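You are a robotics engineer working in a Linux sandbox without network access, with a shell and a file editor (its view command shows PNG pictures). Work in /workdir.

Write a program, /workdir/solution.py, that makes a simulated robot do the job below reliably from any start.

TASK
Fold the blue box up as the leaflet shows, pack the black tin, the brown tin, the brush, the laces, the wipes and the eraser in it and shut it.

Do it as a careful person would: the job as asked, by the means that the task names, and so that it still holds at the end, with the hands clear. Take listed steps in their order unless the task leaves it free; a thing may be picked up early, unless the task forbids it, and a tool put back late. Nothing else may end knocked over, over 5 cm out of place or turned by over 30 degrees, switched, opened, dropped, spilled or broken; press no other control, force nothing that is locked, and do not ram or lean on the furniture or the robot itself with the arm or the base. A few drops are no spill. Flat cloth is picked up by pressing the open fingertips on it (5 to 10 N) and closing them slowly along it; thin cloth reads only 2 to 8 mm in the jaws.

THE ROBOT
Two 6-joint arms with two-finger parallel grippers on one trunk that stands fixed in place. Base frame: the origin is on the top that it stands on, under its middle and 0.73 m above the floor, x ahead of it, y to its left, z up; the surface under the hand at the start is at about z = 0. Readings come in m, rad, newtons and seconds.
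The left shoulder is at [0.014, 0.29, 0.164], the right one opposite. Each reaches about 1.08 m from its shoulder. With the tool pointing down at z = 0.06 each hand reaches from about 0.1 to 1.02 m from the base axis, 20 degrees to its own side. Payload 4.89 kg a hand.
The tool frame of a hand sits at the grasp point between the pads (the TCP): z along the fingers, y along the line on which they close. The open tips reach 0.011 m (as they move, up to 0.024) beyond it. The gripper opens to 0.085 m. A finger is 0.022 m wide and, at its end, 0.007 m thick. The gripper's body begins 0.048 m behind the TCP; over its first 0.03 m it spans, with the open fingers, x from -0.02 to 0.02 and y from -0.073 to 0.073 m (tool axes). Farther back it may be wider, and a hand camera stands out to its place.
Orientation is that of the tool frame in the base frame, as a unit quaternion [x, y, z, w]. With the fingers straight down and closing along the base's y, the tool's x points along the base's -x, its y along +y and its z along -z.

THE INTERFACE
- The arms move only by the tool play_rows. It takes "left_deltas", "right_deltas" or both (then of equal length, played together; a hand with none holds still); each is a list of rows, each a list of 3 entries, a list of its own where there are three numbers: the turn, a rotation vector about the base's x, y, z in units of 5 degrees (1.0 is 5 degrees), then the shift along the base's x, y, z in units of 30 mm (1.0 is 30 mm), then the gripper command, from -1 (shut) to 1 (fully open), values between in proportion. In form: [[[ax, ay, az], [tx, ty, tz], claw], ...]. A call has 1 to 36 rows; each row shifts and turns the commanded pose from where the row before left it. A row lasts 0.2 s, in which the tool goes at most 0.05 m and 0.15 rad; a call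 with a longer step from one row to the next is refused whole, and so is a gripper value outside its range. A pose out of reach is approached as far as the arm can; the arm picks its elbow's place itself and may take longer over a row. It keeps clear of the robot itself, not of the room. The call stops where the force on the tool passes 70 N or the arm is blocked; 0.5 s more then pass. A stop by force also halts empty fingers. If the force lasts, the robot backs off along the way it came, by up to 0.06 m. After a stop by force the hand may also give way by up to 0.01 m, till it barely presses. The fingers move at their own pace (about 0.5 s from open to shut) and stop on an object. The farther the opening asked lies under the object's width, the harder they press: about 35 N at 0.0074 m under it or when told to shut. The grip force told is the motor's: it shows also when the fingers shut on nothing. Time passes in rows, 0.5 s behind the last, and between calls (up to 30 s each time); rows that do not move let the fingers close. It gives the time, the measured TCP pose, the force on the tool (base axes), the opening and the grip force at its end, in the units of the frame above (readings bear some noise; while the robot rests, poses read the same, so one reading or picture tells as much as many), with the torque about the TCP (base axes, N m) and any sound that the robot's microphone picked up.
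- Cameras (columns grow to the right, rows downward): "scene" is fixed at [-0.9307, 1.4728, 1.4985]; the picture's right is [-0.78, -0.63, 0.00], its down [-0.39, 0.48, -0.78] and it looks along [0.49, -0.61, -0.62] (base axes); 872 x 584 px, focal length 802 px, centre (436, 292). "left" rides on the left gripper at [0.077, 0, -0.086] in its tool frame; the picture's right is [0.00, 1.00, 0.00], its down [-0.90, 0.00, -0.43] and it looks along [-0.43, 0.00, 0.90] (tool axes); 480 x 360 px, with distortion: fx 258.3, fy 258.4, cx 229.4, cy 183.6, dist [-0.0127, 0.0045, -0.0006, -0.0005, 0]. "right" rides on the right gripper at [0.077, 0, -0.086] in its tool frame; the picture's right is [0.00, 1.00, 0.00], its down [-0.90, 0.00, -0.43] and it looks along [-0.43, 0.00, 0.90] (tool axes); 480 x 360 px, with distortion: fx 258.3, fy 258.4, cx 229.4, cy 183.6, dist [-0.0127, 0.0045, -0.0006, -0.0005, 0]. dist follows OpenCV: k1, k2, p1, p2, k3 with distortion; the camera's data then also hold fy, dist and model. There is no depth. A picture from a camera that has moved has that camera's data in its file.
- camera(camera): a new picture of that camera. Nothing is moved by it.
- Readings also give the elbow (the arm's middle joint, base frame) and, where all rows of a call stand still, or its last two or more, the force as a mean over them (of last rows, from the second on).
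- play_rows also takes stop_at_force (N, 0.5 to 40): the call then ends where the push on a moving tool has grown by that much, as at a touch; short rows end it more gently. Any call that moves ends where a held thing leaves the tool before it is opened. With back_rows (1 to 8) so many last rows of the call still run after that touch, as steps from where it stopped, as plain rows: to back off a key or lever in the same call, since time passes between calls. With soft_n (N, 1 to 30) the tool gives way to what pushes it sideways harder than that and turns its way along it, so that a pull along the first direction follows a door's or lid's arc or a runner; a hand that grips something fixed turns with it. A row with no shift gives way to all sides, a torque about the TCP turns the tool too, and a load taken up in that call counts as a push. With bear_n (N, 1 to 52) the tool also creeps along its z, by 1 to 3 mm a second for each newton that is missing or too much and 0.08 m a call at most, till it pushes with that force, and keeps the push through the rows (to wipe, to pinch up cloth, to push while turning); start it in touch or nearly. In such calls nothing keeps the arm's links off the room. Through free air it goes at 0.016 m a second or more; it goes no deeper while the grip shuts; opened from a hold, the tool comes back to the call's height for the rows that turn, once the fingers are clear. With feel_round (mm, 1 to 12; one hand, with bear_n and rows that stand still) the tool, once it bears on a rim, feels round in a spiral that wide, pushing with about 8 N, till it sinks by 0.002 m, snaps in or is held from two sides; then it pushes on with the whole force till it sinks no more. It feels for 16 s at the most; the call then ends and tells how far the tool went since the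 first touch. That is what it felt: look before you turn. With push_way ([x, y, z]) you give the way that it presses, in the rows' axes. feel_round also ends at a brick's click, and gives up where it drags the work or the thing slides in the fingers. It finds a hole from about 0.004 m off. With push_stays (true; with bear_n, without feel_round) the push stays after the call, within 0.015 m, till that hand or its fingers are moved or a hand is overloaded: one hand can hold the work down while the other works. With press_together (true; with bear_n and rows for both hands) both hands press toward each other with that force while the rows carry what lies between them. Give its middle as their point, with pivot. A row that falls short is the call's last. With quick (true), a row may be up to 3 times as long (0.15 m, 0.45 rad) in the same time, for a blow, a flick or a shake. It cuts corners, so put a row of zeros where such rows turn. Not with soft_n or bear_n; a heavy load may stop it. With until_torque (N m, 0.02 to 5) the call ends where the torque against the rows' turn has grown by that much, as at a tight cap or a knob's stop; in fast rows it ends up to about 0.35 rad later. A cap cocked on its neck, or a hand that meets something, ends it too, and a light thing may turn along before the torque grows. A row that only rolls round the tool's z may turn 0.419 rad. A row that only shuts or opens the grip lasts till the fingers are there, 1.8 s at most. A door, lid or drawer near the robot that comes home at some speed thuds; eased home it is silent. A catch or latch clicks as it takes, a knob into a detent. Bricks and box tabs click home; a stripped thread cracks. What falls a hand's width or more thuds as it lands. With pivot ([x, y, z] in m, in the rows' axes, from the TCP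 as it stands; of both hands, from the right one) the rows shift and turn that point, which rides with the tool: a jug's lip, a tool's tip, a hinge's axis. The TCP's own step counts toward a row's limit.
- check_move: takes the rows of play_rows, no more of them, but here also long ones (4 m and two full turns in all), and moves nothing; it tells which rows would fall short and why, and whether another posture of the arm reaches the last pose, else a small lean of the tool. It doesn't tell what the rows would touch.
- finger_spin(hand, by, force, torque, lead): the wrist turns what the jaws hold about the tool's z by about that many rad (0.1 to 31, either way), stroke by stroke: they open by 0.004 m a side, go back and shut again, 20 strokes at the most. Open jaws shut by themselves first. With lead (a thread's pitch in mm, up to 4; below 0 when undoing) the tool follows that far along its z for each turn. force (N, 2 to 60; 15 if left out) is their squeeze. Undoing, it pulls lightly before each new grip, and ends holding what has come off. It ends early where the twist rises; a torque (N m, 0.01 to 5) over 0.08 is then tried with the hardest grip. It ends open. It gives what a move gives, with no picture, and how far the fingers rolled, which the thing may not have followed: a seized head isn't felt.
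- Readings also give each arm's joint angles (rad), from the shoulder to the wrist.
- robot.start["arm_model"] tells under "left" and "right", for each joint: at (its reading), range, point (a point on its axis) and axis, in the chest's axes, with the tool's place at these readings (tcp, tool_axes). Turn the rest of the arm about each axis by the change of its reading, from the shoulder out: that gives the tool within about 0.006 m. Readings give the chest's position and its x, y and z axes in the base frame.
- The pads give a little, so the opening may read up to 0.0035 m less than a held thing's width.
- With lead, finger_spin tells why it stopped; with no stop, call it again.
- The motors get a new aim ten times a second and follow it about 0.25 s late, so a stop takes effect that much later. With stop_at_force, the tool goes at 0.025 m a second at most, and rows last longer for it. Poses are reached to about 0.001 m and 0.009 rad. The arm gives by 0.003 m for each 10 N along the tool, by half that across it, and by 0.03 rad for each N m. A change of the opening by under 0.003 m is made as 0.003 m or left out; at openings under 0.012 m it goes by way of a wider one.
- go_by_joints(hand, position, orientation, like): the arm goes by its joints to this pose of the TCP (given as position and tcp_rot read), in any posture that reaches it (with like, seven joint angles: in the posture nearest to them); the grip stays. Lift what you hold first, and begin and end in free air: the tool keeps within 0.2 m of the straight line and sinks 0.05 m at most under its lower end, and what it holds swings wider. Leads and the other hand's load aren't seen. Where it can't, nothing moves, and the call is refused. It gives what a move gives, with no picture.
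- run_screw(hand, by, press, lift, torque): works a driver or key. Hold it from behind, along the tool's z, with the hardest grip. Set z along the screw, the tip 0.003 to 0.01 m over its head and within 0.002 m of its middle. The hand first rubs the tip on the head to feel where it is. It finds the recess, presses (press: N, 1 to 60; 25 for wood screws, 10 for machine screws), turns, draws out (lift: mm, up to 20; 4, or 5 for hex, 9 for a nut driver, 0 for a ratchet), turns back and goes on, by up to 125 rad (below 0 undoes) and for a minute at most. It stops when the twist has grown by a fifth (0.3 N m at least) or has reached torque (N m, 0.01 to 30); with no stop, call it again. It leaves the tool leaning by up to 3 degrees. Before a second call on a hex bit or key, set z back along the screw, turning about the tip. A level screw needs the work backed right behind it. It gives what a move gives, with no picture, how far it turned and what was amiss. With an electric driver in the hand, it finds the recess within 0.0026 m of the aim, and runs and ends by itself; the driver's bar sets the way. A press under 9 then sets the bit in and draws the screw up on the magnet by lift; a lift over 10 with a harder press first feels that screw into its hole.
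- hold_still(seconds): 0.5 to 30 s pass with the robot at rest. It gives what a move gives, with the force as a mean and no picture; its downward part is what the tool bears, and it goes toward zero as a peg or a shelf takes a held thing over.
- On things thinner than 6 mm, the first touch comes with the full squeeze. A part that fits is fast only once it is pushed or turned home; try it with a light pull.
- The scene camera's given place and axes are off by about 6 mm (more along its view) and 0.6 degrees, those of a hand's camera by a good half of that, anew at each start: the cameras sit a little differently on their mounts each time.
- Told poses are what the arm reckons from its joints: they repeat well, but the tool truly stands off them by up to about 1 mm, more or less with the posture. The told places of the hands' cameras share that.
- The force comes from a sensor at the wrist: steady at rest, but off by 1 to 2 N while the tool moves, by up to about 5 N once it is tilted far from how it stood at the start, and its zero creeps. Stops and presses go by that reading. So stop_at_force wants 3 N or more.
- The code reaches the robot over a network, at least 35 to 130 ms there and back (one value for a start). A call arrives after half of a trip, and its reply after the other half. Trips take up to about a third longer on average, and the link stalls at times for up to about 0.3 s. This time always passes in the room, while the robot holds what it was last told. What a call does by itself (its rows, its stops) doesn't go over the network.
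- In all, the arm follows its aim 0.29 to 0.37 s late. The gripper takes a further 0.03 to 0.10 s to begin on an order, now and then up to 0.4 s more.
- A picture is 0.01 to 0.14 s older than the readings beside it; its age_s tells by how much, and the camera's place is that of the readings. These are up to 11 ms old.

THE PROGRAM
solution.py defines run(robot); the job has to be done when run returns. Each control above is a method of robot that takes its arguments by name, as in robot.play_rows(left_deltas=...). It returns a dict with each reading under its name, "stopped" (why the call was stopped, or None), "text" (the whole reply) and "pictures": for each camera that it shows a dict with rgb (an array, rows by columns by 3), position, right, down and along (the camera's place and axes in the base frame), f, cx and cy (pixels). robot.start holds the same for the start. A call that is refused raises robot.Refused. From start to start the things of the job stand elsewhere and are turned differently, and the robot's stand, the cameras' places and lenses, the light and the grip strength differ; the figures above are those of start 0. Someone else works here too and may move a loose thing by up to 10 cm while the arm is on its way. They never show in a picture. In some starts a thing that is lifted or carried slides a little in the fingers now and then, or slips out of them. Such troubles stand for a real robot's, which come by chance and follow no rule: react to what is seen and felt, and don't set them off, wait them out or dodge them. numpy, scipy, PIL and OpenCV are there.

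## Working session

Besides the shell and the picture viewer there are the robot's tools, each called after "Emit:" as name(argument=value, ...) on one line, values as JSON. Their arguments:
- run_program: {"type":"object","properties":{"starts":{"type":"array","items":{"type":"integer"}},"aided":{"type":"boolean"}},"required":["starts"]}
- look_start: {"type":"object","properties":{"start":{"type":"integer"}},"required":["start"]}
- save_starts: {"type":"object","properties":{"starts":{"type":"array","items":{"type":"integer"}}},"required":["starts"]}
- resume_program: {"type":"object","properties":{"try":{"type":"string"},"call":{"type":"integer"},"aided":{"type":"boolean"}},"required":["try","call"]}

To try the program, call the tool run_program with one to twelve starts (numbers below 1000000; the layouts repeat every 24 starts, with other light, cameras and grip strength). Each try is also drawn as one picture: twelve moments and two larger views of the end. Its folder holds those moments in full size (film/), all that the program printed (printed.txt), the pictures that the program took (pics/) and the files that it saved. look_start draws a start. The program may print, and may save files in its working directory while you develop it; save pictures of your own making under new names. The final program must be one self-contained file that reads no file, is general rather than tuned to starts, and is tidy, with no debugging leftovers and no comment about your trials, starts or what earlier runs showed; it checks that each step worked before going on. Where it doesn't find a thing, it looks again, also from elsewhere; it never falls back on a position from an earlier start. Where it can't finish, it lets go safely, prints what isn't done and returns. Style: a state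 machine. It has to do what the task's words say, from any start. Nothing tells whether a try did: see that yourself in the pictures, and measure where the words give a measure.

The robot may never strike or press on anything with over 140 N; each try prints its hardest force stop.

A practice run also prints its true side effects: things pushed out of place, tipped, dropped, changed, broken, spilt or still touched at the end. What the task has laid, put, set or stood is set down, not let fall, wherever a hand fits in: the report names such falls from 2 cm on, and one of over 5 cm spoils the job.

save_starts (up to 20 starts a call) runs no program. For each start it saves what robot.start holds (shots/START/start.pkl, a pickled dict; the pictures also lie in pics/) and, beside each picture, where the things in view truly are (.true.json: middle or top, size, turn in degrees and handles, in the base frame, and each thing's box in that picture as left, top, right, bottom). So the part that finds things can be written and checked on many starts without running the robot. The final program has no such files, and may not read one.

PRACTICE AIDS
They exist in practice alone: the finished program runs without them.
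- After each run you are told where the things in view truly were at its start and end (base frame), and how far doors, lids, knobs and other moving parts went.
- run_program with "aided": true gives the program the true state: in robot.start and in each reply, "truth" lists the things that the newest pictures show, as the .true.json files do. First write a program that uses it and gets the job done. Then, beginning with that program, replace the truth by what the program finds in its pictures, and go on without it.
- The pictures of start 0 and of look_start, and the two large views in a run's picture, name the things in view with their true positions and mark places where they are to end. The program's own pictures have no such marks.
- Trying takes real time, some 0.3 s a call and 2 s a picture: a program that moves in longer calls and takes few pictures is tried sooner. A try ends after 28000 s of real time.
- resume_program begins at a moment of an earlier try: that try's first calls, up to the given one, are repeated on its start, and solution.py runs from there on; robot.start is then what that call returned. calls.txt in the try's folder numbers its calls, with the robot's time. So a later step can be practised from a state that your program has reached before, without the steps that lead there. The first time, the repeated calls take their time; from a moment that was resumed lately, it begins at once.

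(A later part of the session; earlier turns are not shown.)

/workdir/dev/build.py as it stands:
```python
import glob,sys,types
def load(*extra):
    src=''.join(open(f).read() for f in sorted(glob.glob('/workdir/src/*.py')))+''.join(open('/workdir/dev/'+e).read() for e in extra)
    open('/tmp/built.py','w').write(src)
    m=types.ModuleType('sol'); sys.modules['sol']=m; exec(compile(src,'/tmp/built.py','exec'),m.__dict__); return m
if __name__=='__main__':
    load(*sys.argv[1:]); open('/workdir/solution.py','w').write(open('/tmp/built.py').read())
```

```bash
cd /workdir; sed -n '/shut_lid/p' runs/085_start102/trace.txt | cut -c1-170 | head -12; cat src/e_sight.py | sed -n 1,463p
```

```text
   22 shut_lid 12 A(218 230 75.0 y0 l6 w0) d(0.2 0.5 -0.1) F(1 0 -1) w0.0 WT:92 
   23 shut_lid 16 A(218 -6 202.5 y0 l6 w0) d(-0.2 0.3 -0.9) F(1 1 -0) w0.0 IW:89 LID:9 
   24 shut_lid 8 A(218 -81 183.7 y0 l24 w0) d(0.2 0.8 -0.2) F(0 1 1) w0.0 LID:28 
   25 shut_lid 3 B(258 -178 35.0 y0 l0 w30) d(-0.1 -0.1 0.1) F(-1 -2 0) w29.9 WT:90 
   26 shut_lid 2 B(258 -178 70.0 y0 l0 w30) d(-0.2 -0.3 -0.1) F(-0 -1 0) w29.9 
   27 shut_lid 13 B(218 -220 85.0 y90 l8 w0) d(-0.1 0.4 0.1) F(-1 -1 -0) w0.0 BW:90 
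   28 shut_lid 6 B(228 -184 30.0 y90 l44 w0) d(-0.1 0.1 0.4) F(-2 -2 1) w0.0 
   29 shut_lid 8 A(218 -147 107.0 y0 l33 w0) d(0.3 0.7 -0.4) F(-1 -0 1) w0.0 LID:70 
   30 shut_lid 5 B(218 -220 75.0 y90 l8 w0) d(0.2 0.2 -0.0) F(-1 -1 0) w0.0 
   31 shut_lid 16 A(218 -73 76.3 y0 l33 w75) d(-0.2 1.0 1.1) F(-0 -2 5) w77.2 BW:86 LID:78 FLAP:53 
   32 shut_lid 16 A*(218 -73 76.3 y0 l33 w75) d(-0.2 1.6 2.3) F(-0 2 8) w77.5 B(218 -168 60.0 y90 l8 w0) d(0.2 0.0 -1.2) F(-1 -4 0) w0.0 LID:76 FLAP:98 
   33 shut_lid 9 A(218 -73 62.3 y0 l33 w75) d(0.2 1.0 3.2) F(1 0 12) w77.2 B(218 -173 60.0 y90 l8 w0) d(-0.3 -0.0 -0.1) F(-1 -2 1) w0.0 BW:87 LID:87 FLAP:91 


# ---------------------------------------------------------------------------------------------
# Sight, with the two hand cameras.

LEAST_SHOWN = {"red": 0.45, "green": 0.45, "white": 0.55, "metal": 0.25, "wood": 0.38, "bristles": 0.42}
COLOURS = list(LEAST_SHOWN)
TINS = ("black tin", "brown tin")


def robot_balls(aim, hand):
    """Balls that cover what a hand's camera can see of the robot."""
    pose = aim[hand]
    half = pose.width / 2
    finger = [(s * (half + 0.006), h, 0.0135) for s in (-1, 1) for h in (0.001, 0.01, 0.02, 0.032, 0.044)]
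    finger += [(s * (a * half + b), h, r) for s in (-1, 1) for a, b, h, r in (
        (0.9, 0.018, 0.052, 0.018), (0.7, 0.032, 0.064, 0.019), (0.5, 0.043, 0.075, 0.02), (0.3, 0.052, 0.087, 0.022),
        (0.3, 0.016, 0.07, 0.02))]
    own = [(*(pose.tcp + pose.axes @ (0, y, pose.lever[2] - h)), r) for y, h, r in finger]
    fixed = [(ARM_BASE[0], s * ARM_BASE[1], z, r) for s in (-1, 1)
             for z, r in ((0.0, 0.079), (0.04, 0.075), (0.1, 0.07), (0.16, 0.07))]
    fixed += [(0, 0, 0.02, 0.056), (0, 0, 0.06, 0.04)] + [(x, 0, 0.1, 0.036) for x in np.arange(-0.11, 0.06, 0.027)]
    fixed += [(0, 0, z, 0.021) for z in np.arange(0.12, 0.5, 0.025)]
    arms = [arm_balls(h, aim[h])[0] + (0, 0, 0, 0.017) for h in "AB"]
    return np.concatenate([own, fixed, hand_balls(aim[other(hand)]), arms[0][:16], arms[1][:16],
                           arms["AB".index(other(hand))][16:]])


class View:
    """A picture, and the place that it was taken from.

    mount is the camera's error on its mount: a shift (m) and a turn (degrees) in its own axes.
    """

    def __init__(self, picture, mirror, hand, mount, balls):
        self.hand, self.mount = hand, mount
        self.rgb = cv2.GaussianBlur(np.asarray(picture["rgb"], np.float32), (0, 0), 0.6)
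        self.position = mirror @ picture["position"]
        self.axes = mirror @ np.array([picture["right"], picture["down"], picture["along"]]).T
        self.focal = np.array([picture["f"], picture.get("fy", picture["f"])])
        self.centre = np.array([picture["cx"], picture["cy"]])
        self.dist = picture.get("dist", np.zeros(5))
        self.clear = self.unhidden(balls)

    def unhidden(self, balls):
        rows, columns = self.rgb.shape[:2]
        pixels = np.stack(np.meshgrid(np.arange(1, columns, 3), np.arange(1, rows, 3)), axis=-1)
        rays = np.concatenate([(pixels - self.centre) / self.focal, np.ones((*pixels.shape[:2], 1))], axis=-1)
        rays /= np.linalg.norm(rays, axis=-1, keepdims=True)
        centres = (balls[:, :3] - self.position) @ self.axes
        tangents = np.sqrt(np.maximum((centres ** 2).sum(axis=1) - balls[:, 3] ** 2, 1e-9))
        clear = (rays @ centres.T < tangents).all(axis=-1).astype(np.float32)
        clear = cv2.resize(clear, (columns, rows), interpolation=cv2.INTER_NEAREST)
        return cv2.erode(clear, np.ones((5, 5)), borderValue=0)

    def past(self, carton):
        """The same view, without what the box's walls hide of things on the table."""
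        view = copy.copy(self)
        view.clear = self.clear.copy()
        for name in PANELS:
            corners = carton.corners(name)
            if corners[:, 2].max() > 0.03:
                pixels = self.project(np.maximum(corners, (-1.0, -1.0, 0.03)))
                cv2.fillPoly(view.clear, [np.int32(np.round(pixels))], 0.0)
        return view

    def project(self, points):
        """Pixels of points; those behind the camera come to lie far outside the picture."""
        local = ((points - self.position) @ self.axes - self.mount[:3]) @ rotation(self.mount[3:])
        depth = np.maximum(local[..., 2], 1e-3)
        x, y = local[..., 0] / depth, local[..., 1] / depth
        k1, k2, p1, p2, k3 = self.dist
        r2 = np.minimum(x * x + y * y, 1.6)
        gain = 1 + r2 * (k1 + r2 * (k2 + r2 * k3))
        near = r2 < 1.6
        u = x * gain + near * (2 * p1 * x * y + p2 * (r2 + 2 * x * x))
        v = y * gain + near * (2 * p2 * x * y + p1 * (r2 + 2 * y * y))
        return np.clip(np.stack([u, v], axis=-1) * self.focal + self.centre, -2e4, 2e4)

    def cast(self, points, z=0.0):
        """Where points seem to lie on a level plane."""
        rays = points - self.position
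        return self.position + rays * ((z - self.position[2]) / np.minimum(rays[..., 2:], -0.02))

    @cached_property
    def colours(self):
        """For each colour that matters, how much each pixel has it, from 0 to 1."""
        red, green, blue = cv2.split(self.rgb)
        warm, purple = contrast(red, blue), contrast(red, green) + contrast(blue, green)
        found = {"blue": ramp(-warm, 0.08, 0.2) * ramp(contrast(blue, green), 0.03, 0.09),
                 "red": ramp(purple, 0.05, 0.13) * ramp(warm, 0.05, 0.12), "green": ramp(-purple, 0.16, 0.24)}
        plain = (1 - found["blue"]) * (1 - found["red"]) * (1 - found["green"])
        found["white"] = plain * ramp(-warm, -0.19, -0.13) * ramp(green, 90, 140)
        found["wood"] = plain * ramp(warm, 0.06, 0.16) * ramp(green, 50, 80)
        found["bristles"] = plain * ramp(-green, -100, -70)
        found["metal"] = plain
        return found

    @cached_property
    def slopes(self):
        return edge_tensor(self.rgb)


def contrast(a, b):
    return (a - b) / (a + b + 12)


def edge_tensor(rgb):
    """How fast the colour changes at each pixel: the squares along columns and rows, and their product."""
    tone = np.sqrt(rgb + 10)
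    du, dv = (cv2.Sobel(tone, -1, *way, scale=1 / 8) for way in ((1, 0), (0, 1)))
    return np.stack([(du * du).sum(axis=-1), (dv * dv).sum(axis=-1), (du * dv).sum(axis=-1)], axis=-1)


def ramp(value, low, high):
    return np.clip((value - low) / (high - low), 0, 1).astype(np.float32)


def sample(image, pixels):
    """An image's values at pixels (any shape with a last axis of two); 0 outside."""
    grid = np.asarray(pixels, np.float32)
    values = cv2.remap(image, grid if grid.ndim == 3 else grid[:, None], None, cv2.INTER_LINEAR)
    return values if grid.ndim == 3 else values[:, 0]


class Grid:
    """Square cells over a part of the table: x down the rows, y along the columns."""

    def __init__(self, low, high, cell):
        self.low, self.cell = np.array(low), cell
        self.xy = np.stack(np.meshgrid(*(np.arange(a, b, cell) for a, b in zip(low, high)), indexing="ij"), axis=-1)

    def points(self, z):
        return np.concatenate([self.xy, np.full((*self.xy.shape[:2], 1), z)], axis=-1)

    def cells(self, points):
        """The columns and rows of points."""
        return (points[..., 1::-1] - self.low[::-1]) / self.cell

    def stamp(self, polygons, radius):
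        """A square image, of a radius in m, of polygons given about its middle."""
        half = math.ceil(radius / self.cell)
        image = np.zeros((2 * half + 1, 2 * half + 1), np.uint8)
        for polygon in polygons:
            cv2.fillPoly(image, [np.int32(np.round((np.array(polygon)[:, 1::-1] / self.cell + half) * 16))], 1, shift=4)
        return image.astype(np.float32)

    def peak(self, score):
        index = np.unravel_index(np.argmax(score), score.shape)
        return float(score[index]), self.xy[index]


def match(image, stamp):
    return cv2.filter2D(image, -1, stamp, borderType=cv2.BORDER_CONSTANT)


def find_carton(views, carton, turns, reach):
    """Roughly where the box lies, within a reach of the given one and turned by one of the turns."""
    middle = carton.place.xy
    grid = Grid(middle - reach - 0.42, middle + reach + 0.42, 0.006)
    signs = []
    for view in views:
        pixels = view.project(grid.points(CARD))
        signs.append((2 * sample(view.colours["blue"], pixels) - 1) * sample(view.clear, pixels))
    within = np.abs(grid.xy - middle).max(axis=-1) <= reach
    best = (-np.inf, None)
    for by in turns:
        turned = carton.moved(replace(carton.place, yaw=carton.place.yaw + by))
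        score = 0.0
        for view, sign in zip(views, signs):
            shape = grid.stamp([view.cast(turned.corners(name), CARD)[:, :2] - middle for name in PANELS], 0.42)
            score = score + match(sign, 2 * shape - cv2.dilate(shape, np.ones((9, 9))))
        value, (x, y) = grid.peak(np.where(within, score, -np.inf))
        best = max(best, (value, Place(x, y, turned.place.yaw)), key=lambda pair: pair[0])
    return carton.moved(best[1])


def silhouette(view, carton):
    """An image of the card's faces as a camera should see them, and each panel's face height."""
    image = np.zeros(view.clear.shape, np.uint8)
    faces = {}
    for name, (axes, origin) in carton.frames.items():
        faces[name] = CARD if (view.position - origin) @ axes[:, 2] > 0 else 0.0
        for z in {faces[name], CARD / 2}:
            cv2.fillPoly(image, [np.int32(np.round(view.project(carton.corners(name, z)) * 16))], 1, shift=4)
    return image.astype(np.float32), faces


def outline_marks(name, spacing=0.005):
    """Points along a panel's outline in its flat coordinates, and the outward normals there."""
    outline = np.array(PANELS[name].outline)
    following = np.roll(outline, -1, axis=0)
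    sense = np.sign((outline[:, 0] * following[:, 1] - outline[:, 1] * following[:, 0]).sum())
    marks = []
    for a, b in zip(outline, following):
        length = np.linalg.norm(b - a)
        if length > 0.012:
            normal = sense * np.array([b[1] - a[1], a[0] - b[0]]) / length
            marks += [(*(a + (b - a) * t / length), *normal)
                      for t in np.linspace(0.004, length - 0.004, round(length / spacing))]
    return np.array(marks)


MARKS = {name: outline_marks(name) for name in PANELS}


def mark_pixels(view, carton, faces, shift=(0.0, 0.0)):
    """Pixels of all outline marks, shifted along their normals and their tangents."""
    points = []
    for name, marks in MARKS.items():
        axes, origin = carton.frames[name]
        flat = marks[:, :2] + shift[0] * marks[:, 2:] + shift[1] * marks[:, :1:-1] * (-1, 1)
        points.append(np.c_[flat, np.full(len(flat), faces[name])] @ axes.T + origin)
    return view.project(np.concatenate(points))


def mark_lines(view, carton, faces):
    """Pixels of all outline marks, and the outline's outward normals there."""
    pixels = mark_pixels(view, carton, faces)
    tangents = mark_pixels(view, carton, faces, (0.0, 0.001)) - pixels
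    normals = tangents[:, ::-1] * (1, -1) / (np.linalg.norm(tangents, axis=1, keepdims=True) + 1e-9)
    inward = ((mark_pixels(view, carton, faces, (0.001, 0.0)) - pixels) * normals).sum(axis=1) < 0
    return pixels, np.where(inward[:, None], -normals, normals)


def card_edges(view, carton, search):
    """Where the card's edge is seen, within search pixels of the marks on its silhouette.

    Gives the panels' faces, and for the marks: which were looked for, which were found, the edge's
    pixels and its normals.
    """
    image, faces = silhouette(view, carton)
    pixels, normals = mark_lines(view, carton, faces)
    offsets = np.arange(-search - 3, search + 3.1, 0.5)
    lines = pixels[:, None] + offsets[:, None] * normals[:, None]
    model = sample(image, lines)
    sought = ((sample(view.clear, lines).min(axis=1) > 0.5)
              & (model[:, (offsets > 2.4) & (offsets < 6)].max(axis=1) < 0.5)
              & (model[:, (offsets < -0.9) & (offsets > -4)].min(axis=1) > 0.5))
    tint, blue = sample(view.rgb[..., 2] - view.rgb[..., 0], lines), sample(view.colours["blue"], lines)
    fall = tint[:, 4:-8] - tint[:, 8:-4]
    edge = (blue[:, 2:-10] > 0.6) & (blue[:, 10:-2] < 0.3)
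    at = np.clip(np.argmax(fall * edge / (1 + np.abs(offsets[6:-6]) / (2 * search)), axis=1), 1, fall.shape[1] - 2)
    every = np.arange(len(at))
    before, top, after = fall[every, at - 1], fall[every, at], fall[every, at + 1]
    fine = np.clip(0.5 * (before - after) / np.minimum(before - 2 * top + after, -1e-3), -1, 1)
    found = sought & edge[every, at] & (top > 12)
    return faces, sought, found, pixels + (offsets[6 + at] + 0.5 * fine)[:, None] * normals, normals


def fit_carton(views, carton, loose=(), calibrate=False):
    """Fit the box's place, the loose panels' angles and, if asked, the cameras' mounts to the views.

    Gives the box and the share of its outline that is seen where it should be.
    """
    mounts = list({view.hand: view.mount for view in views}.values()) if calibrate else []
    start = np.r_[carton.place.x, carton.place.y, carton.place.yaw, [carton.angle(name) for name in loose],
                  *mounts]
    spread = np.r_[0.03, 0.03, 10.0, [3.0] * len(loose), ([0.003] * 3 + [0.35] * 3) * len(mounts)]

    def apply(values):
        for mount, part in zip(mounts, values[3 + len(loose):].reshape(-1, 6)):
            mount[:] = part
        return carton.moved(Place(*values[:3])).bent(dict(zip(loose, values[3:])))

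    values = start.copy()
    for search in (12, 8, 5, 3, 3):
        edges = [card_edges(view, apply(values), search) for view in views]

        def misses(trial):
            model = apply(trial)
            return np.concatenate([((mark_pixels(view, model, faces) - seen) * normals).sum(axis=1)[found]
                                   for view, (faces, _, found, seen, normals) in zip(views, edges)])

        miss = misses(values)
        slopes = np.array([(misses(values + 0.01 * row) - miss) / 0.01 for row in np.diag(spread)]).T
        step = np.zeros(len(values))
        for scale in np.geomspace(search, max(0.5, search / 6), 5):
            weights = 0.5 / (1 + ((miss + slopes @ step) / scale) ** 2) ** 2
            step = -np.linalg.solve(slopes.T * weights @ slopes + np.eye(len(values)),
                                    slopes.T * weights @ miss + (values - start) / spread)
        values = values + step * spread
    fitting = (np.abs(misses(values)) < 1.5).sum()
    return apply(values), fitting / max(40, sum(sought.sum() for _, sought, *_ in edges))


def mismatch(views, carton):
    """By how many pixels the box's silhouette differs from what is blue."""
    return sum((view.clear * np.abs(silhouette(view, carton)[0] - view.colours["blue"])).sum() for view in views)


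def fit_box(views, carton):
    """As fit_carton, for a box whose side walls may lean."""
    return fit_carton(views, carton, [name for name in ("far side", "near side") if carton.angle(name) > 60])


def locate_carton(views, shapes):
    """Where the box lies, if it is bent like one of some shapes and about where they are, or has been moved."""
    moved = [fit_box(views, find_carton(views, shape, range(-60, 61, 4), 0.13)) for shape in shapes[::2]]
    fits = [fit_box(views, shape)[0] for shape in shapes] + [carton for carton, share in moved if share > 0.4]
    return min(fits, key=partial(mismatch, views)).place


def panel_angle(views, carton, name):
    """How far a panel is turned up: the angle at which its edges show best and the box covers what is blue."""
    chosen = np.concatenate([np.full(len(marks), panel == name) for panel, marks in MARKS.items()])
    middles = dict.fromkeys(PANELS, CARD / 2)

    def fitness(angle):
        model, seen, sought = carton.bent({name: angle}), 0.0, 20.0
        for view in views:
            pixels, normals = (part[chosen] for part in mark_lines(view, model, middles))
            lines = pixels[:, None] + np.array([-3.5, -0.8, 0.0, 0.8, 3.5])[:, None] * normals[:, None]
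            blue, clear = sample(view.colours["blue"], lines), sample(view.clear, lines).min(axis=1) > 0.5
            seen += (clear * np.maximum(blue[:, ::4].max(axis=1) - blue[:, 1:4].min(axis=1), 0)).sum()
            sought += clear.sum()
        return seen / sought - mismatch(views, model) / 1500

    angles = np.arange(-8.0, 121.0, 2.0)
    return float(angles[2 + np.argmax(np.convolve([fitness(angle) for angle in angles], (1, 2, 3, 2, 1), "valid"))])


class TopView:
    """The views blended on the plane of the items' tops: edges by direction, and colours."""

    def __init__(self, views, grid, height):
        self.grid = grid
        seen, edges, colours = 0.0, 0.0, {}
        for view in views:
            pixels = view.project(grid.points(height))
            clear = cv2.erode(sample(view.clear, pixels), np.ones((3, 3)))
            yy, xx, xy = cv2.split(edge_tensor(cv2.GaussianBlur(sample(view.rgb, pixels), (0, 0), 0.7)))
            edges = edges + np.array([xx - yy, 2 * xy]) * clear / (xx + yy + 0.12)
            seen = seen + clear
            for name, image in view.colours.items():
                colours[name] = colours.get(name, 0.0) + sample(image, pixels) * clear
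        self.edges = np.float32(edges / np.maximum(seen + 0.3, 1.3) * 1.3)
        self.colours = {name: image / np.maximum(seen, 0.5) for name, image in colours.items()}

    def guesses(self, kind, allowed, count=3):
        """The likeliest places of an item among the allowed cells."""
        grid, (points, normals) = self.grid, kind.marks
        radius = kind.length / 2 + 0.008
        turns = [0] if kind.round else range(-90, 90, 6)
        scores = []
        for yaw in turns:
            outline, ways = points @ turn(yaw).T, normals @ turn(yaw).T
            inside = grid.stamp([0.85 * outline], radius)
            stamps = np.zeros((2, *inside.shape), np.float32)
            rows, columns = np.round(outline[:, :2].T / grid.cell).astype(int) + len(inside) // 2
            np.add.at(stamps, (0, rows, columns), ways[:, 0] ** 2 - ways[:, 1] ** 2)
            np.add.at(stamps, (1, rows, columns), 2 * ways[:, 0] * ways[:, 1])
            edge = sum(map(match, self.edges, stamps)) / len(points)
            scores.append(edge * kind.likeness(match(self.colours[kind.colour], inside / inside.sum())))
        score, places = np.max(scores, axis=0) * allowed, []
        for _ in range(count):
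            index = np.unravel_index(np.argmax(score), score.shape)
            places.append(Place(*grid.xy[index], turns[np.argmax([s[index] for s in scores])]))
            score = score * (np.linalg.norm(grid.xy - grid.xy[index], axis=-1) > 0.008)
        return places


def item_edges(view, kind, places):
    """How clearly the marks of an item's outline show at each place (rows of x, y, yaw), and which are in view."""
    points, normals = kind.marks
    turns = np.array([turn(yaw) for yaw in places[:, 2]])
    points = np.einsum("pij,mj->pmi", turns, points) + (places * (1, 1, 0) + UP * kind.height)[:, None]
    normals = np.einsum("pij,mj->pmi", turns, normals)
    seen = sample(view.clear, view.project(points)) > 0.5
    if kind.round:
        ring, inner, outer = (np.sqrt(sample(view.rgb, view.project(points + by * normals)).mean(axis=-1) + 10)
                              for by in (0.0, -0.0025, 0.0025))
        return seen * np.maximum(ring - (inner + outer) / 2, 0), seen

    def across(marks):
        pixels = view.project(marks)
        u, v = np.moveaxis(view.project(marks + 0.001 * np.cross(UP, normals)) - pixels, -1, 0)
        uu, vv, uv = np.moveaxis(sample(view.slopes, pixels), -1, 0)
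        return np.sqrt(np.abs(v * v * uu + u * u * vv - 2 * u * v * uv) / (u * u + v * v + 1e-9))

    facing = ((view.position - points) * normals).sum(axis=-1) > 0
    return seen * (across(points) + 0.5 * facing * across(points * (1, 1, 0))), seen


def fit_item(views, kind, place):
    """Fit an item's place to the views. Gives the place, and how well its outline shows there, from 0 to 1."""
    best = np.array([place.x, place.y, place.yaw])
    shifts, spins = (sorted(range(-most, most + 1), key=abs) for most in ((4, 0) if kind.round else (2, 1)))
    pattern = np.array(list(itertools.product(shifts, shifts, spins)), float)
    for size in (0.0015, 0.0007, 0.0004):
        places = best + pattern * (size, size, size * 1500)
        strength, seen = np.array([item_edges(view, kind, places) for view in views]).swapaxes(0, 1)
        index = np.argmax((strength / (strength + 1.5)).sum(axis=(0, 2)))
        best = places[index]
    shown = (strength / (strength + 0.3)).sum(axis=0)[index] / np.maximum(seen.sum(axis=0)[index], 1)
    return Place(*best), float(np.sort(shown)[:len(shown) // 2].mean())


def rated(views, top, kind, guess):
    """How well an item's outline and colour show near a guess (1: just well enough), and the place that fits best."""
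    place, shown = fit_item(views, kind, guess)
    inside = place.at(0, 0) + 0.7 * kind.marks[0] @ turn(place.yaw).T
    colour = sample(top.colours[kind.colour], top.grid.cells(inside)).mean()
    return shown * kind.likeness(colour) / LEAST_SHOWN[kind.colour], place


def warmth(views, place):
    """How brown a tin's label is, in the view with the least glare."""
    kind, most = KINDS[TINS[0]], -1.0
    points = place.at(0.0, 0.0, kind.height) + np.concatenate([part * kind.marks[0] for part in (0.3, 0.55, 0.75)])
    for view in views:
        pixels = view.project(points)
        if sample(view.clear, pixels).min() > 0.5:
            red, _, blue = np.median(sample(view.rgb, pixels), axis=0)
            most = max(most, contrast(red, blue))
    return most


def find_items(views, room, names, low, high, strictness=1.0, tumbled=False):
    """The room with those named items that are seen between two corners, clear of its other things.

    An item is looked for as it last lay, or else in all the ways that it can lie.
    """
    views = [view.past(room.carton) for view in views]
    grid = Grid(np.subtract(low, 0.05), np.add(high, 0.05), 0.0025)
    top = cache(partial(TopView, views, grid))
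    within = ((grid.xy > low) & (grid.xy < high)).all(axis=-1)
    room = room.without(*names)
    for name in sorted(names, key=lambda name: COLOURS.index(KINDS[name].colour)):
        free = room.but(carton=None).distance(grid.points(0.01).reshape(-1, 3)).reshape(within.shape) > 0.01
        fits = []
        for kind in KINDS[name].ways_to_lie() if tumbled else [room.kinds[name]]:
            plane = top(round(kind.height, 2))
            fits += [(*rated(views, plane, kind, guess), kind) for guess in plane.guesses(kind, within & free)]
        score, place, kind = max(fits, key=lambda fit: fit[0])
        if score > strictness:
            room = room.having({name: place}).but(kinds={**room.kinds, name: kind})
    if set(TINS) <= set(names):
        tins = sorted((room.items[name] for name in TINS if name in room.items), key=partial(warmth, views))
        lone_brown = len(tins) == 1 and warmth(views, tins[0]) > 0.165
        room = room.without(*TINS).having(dict(zip(TINS[::-1] if lone_brown else TINS, tins)))
    return room


def find_leaflet(views):
    """The leaflet's place, by the white line of its foot; None where there is none."""
    grid = Grid((-0.35, -0.45), (0.7, 0.7), 0.003)
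    paper, seen = 0.0, 0.0
    for view in views:
        pixels = view.project(grid.points(0.0))
        paper = paper + sample(view.colours["white"] * view.clear, pixels)
        seen = seen + sample(view.clear, pixels)
    paper = (2 * paper - seen) / np.maximum(seen, 1.0)
    best = (0.3, None)
    for yaw in itertools.chain(range(-30, 31), range(150, 211)):
        def strip(near, half):
            return grid.stamp([np.array([(near, -half, 0), (0.008, -half, 0), (0.008, half, 0), (near, half, 0)])
                               @ turn(yaw).T], 0.25)
        foot, about = strip(0.0015, LEAFLET_HALF), strip(-0.008, LEAFLET_HALF + 0.025)
        behind = (grid.xy[..., 0] < 0.1) == (yaw > 90)
        value, (x, y) = grid.peak(match(paper, (2 * foot - about) / about.sum()) * behind)
        best = max(best, (value, Place(x, y, yaw)), key=lambda pair: pair[0])
    return best[1]
```

```bash
cd /workdir
awk 'length>120' src/*.py; (OMP_NUM_THREADS=1 timeout 280 python dev/sim.py "[1,6]" & OMP_NUM_THREADS=1 timeout 280 python dev/sim.py "[18,21]"; wait) 2>&1 | tail; python dev/build.py && md5sum solution.py && cp solution.py /tmp/solution_086.py && rm -rf /tmp/src_086 && cp -r src /tmp/src_086
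```

```text
The box is folded, packed and shut.
18 n10 fA19 fB17 DB63 f28 f31 f20 f13 fB27 r24 l11 DB67 fB10 fA17 DB67 fA14 s18 4 left [] calls 419 rows 3274 21s
The box is folded, packed and shut.
1 fB27 fA24 DB63 f28 f31 f20 f13 fB23 r24 l11 DB67 fB10 fA17 DB34 fA14 s18 2 left [] calls 406 rows 3182 23s
The box is folded, packed and shut.
21 fB27 DB58 fA16 DB63 f28 f31 f20 f13 fB27 r24 l11 DB67 fB10 fA17 DB67 fA14 s18 3 left [] calls 428 rows 3405 27s
The box is folded, packed and shut.
6 n10 fB9 DB17 fA16 DB17 f25 f28 f20 f13 fB27 r24 l11 DB39 fB10 fA17 DB67 fA14 s18 7 left [] calls 463 rows 3569 41s
d42ccda669baafc77ad5aa6dbe4d4adb  solution.py
```

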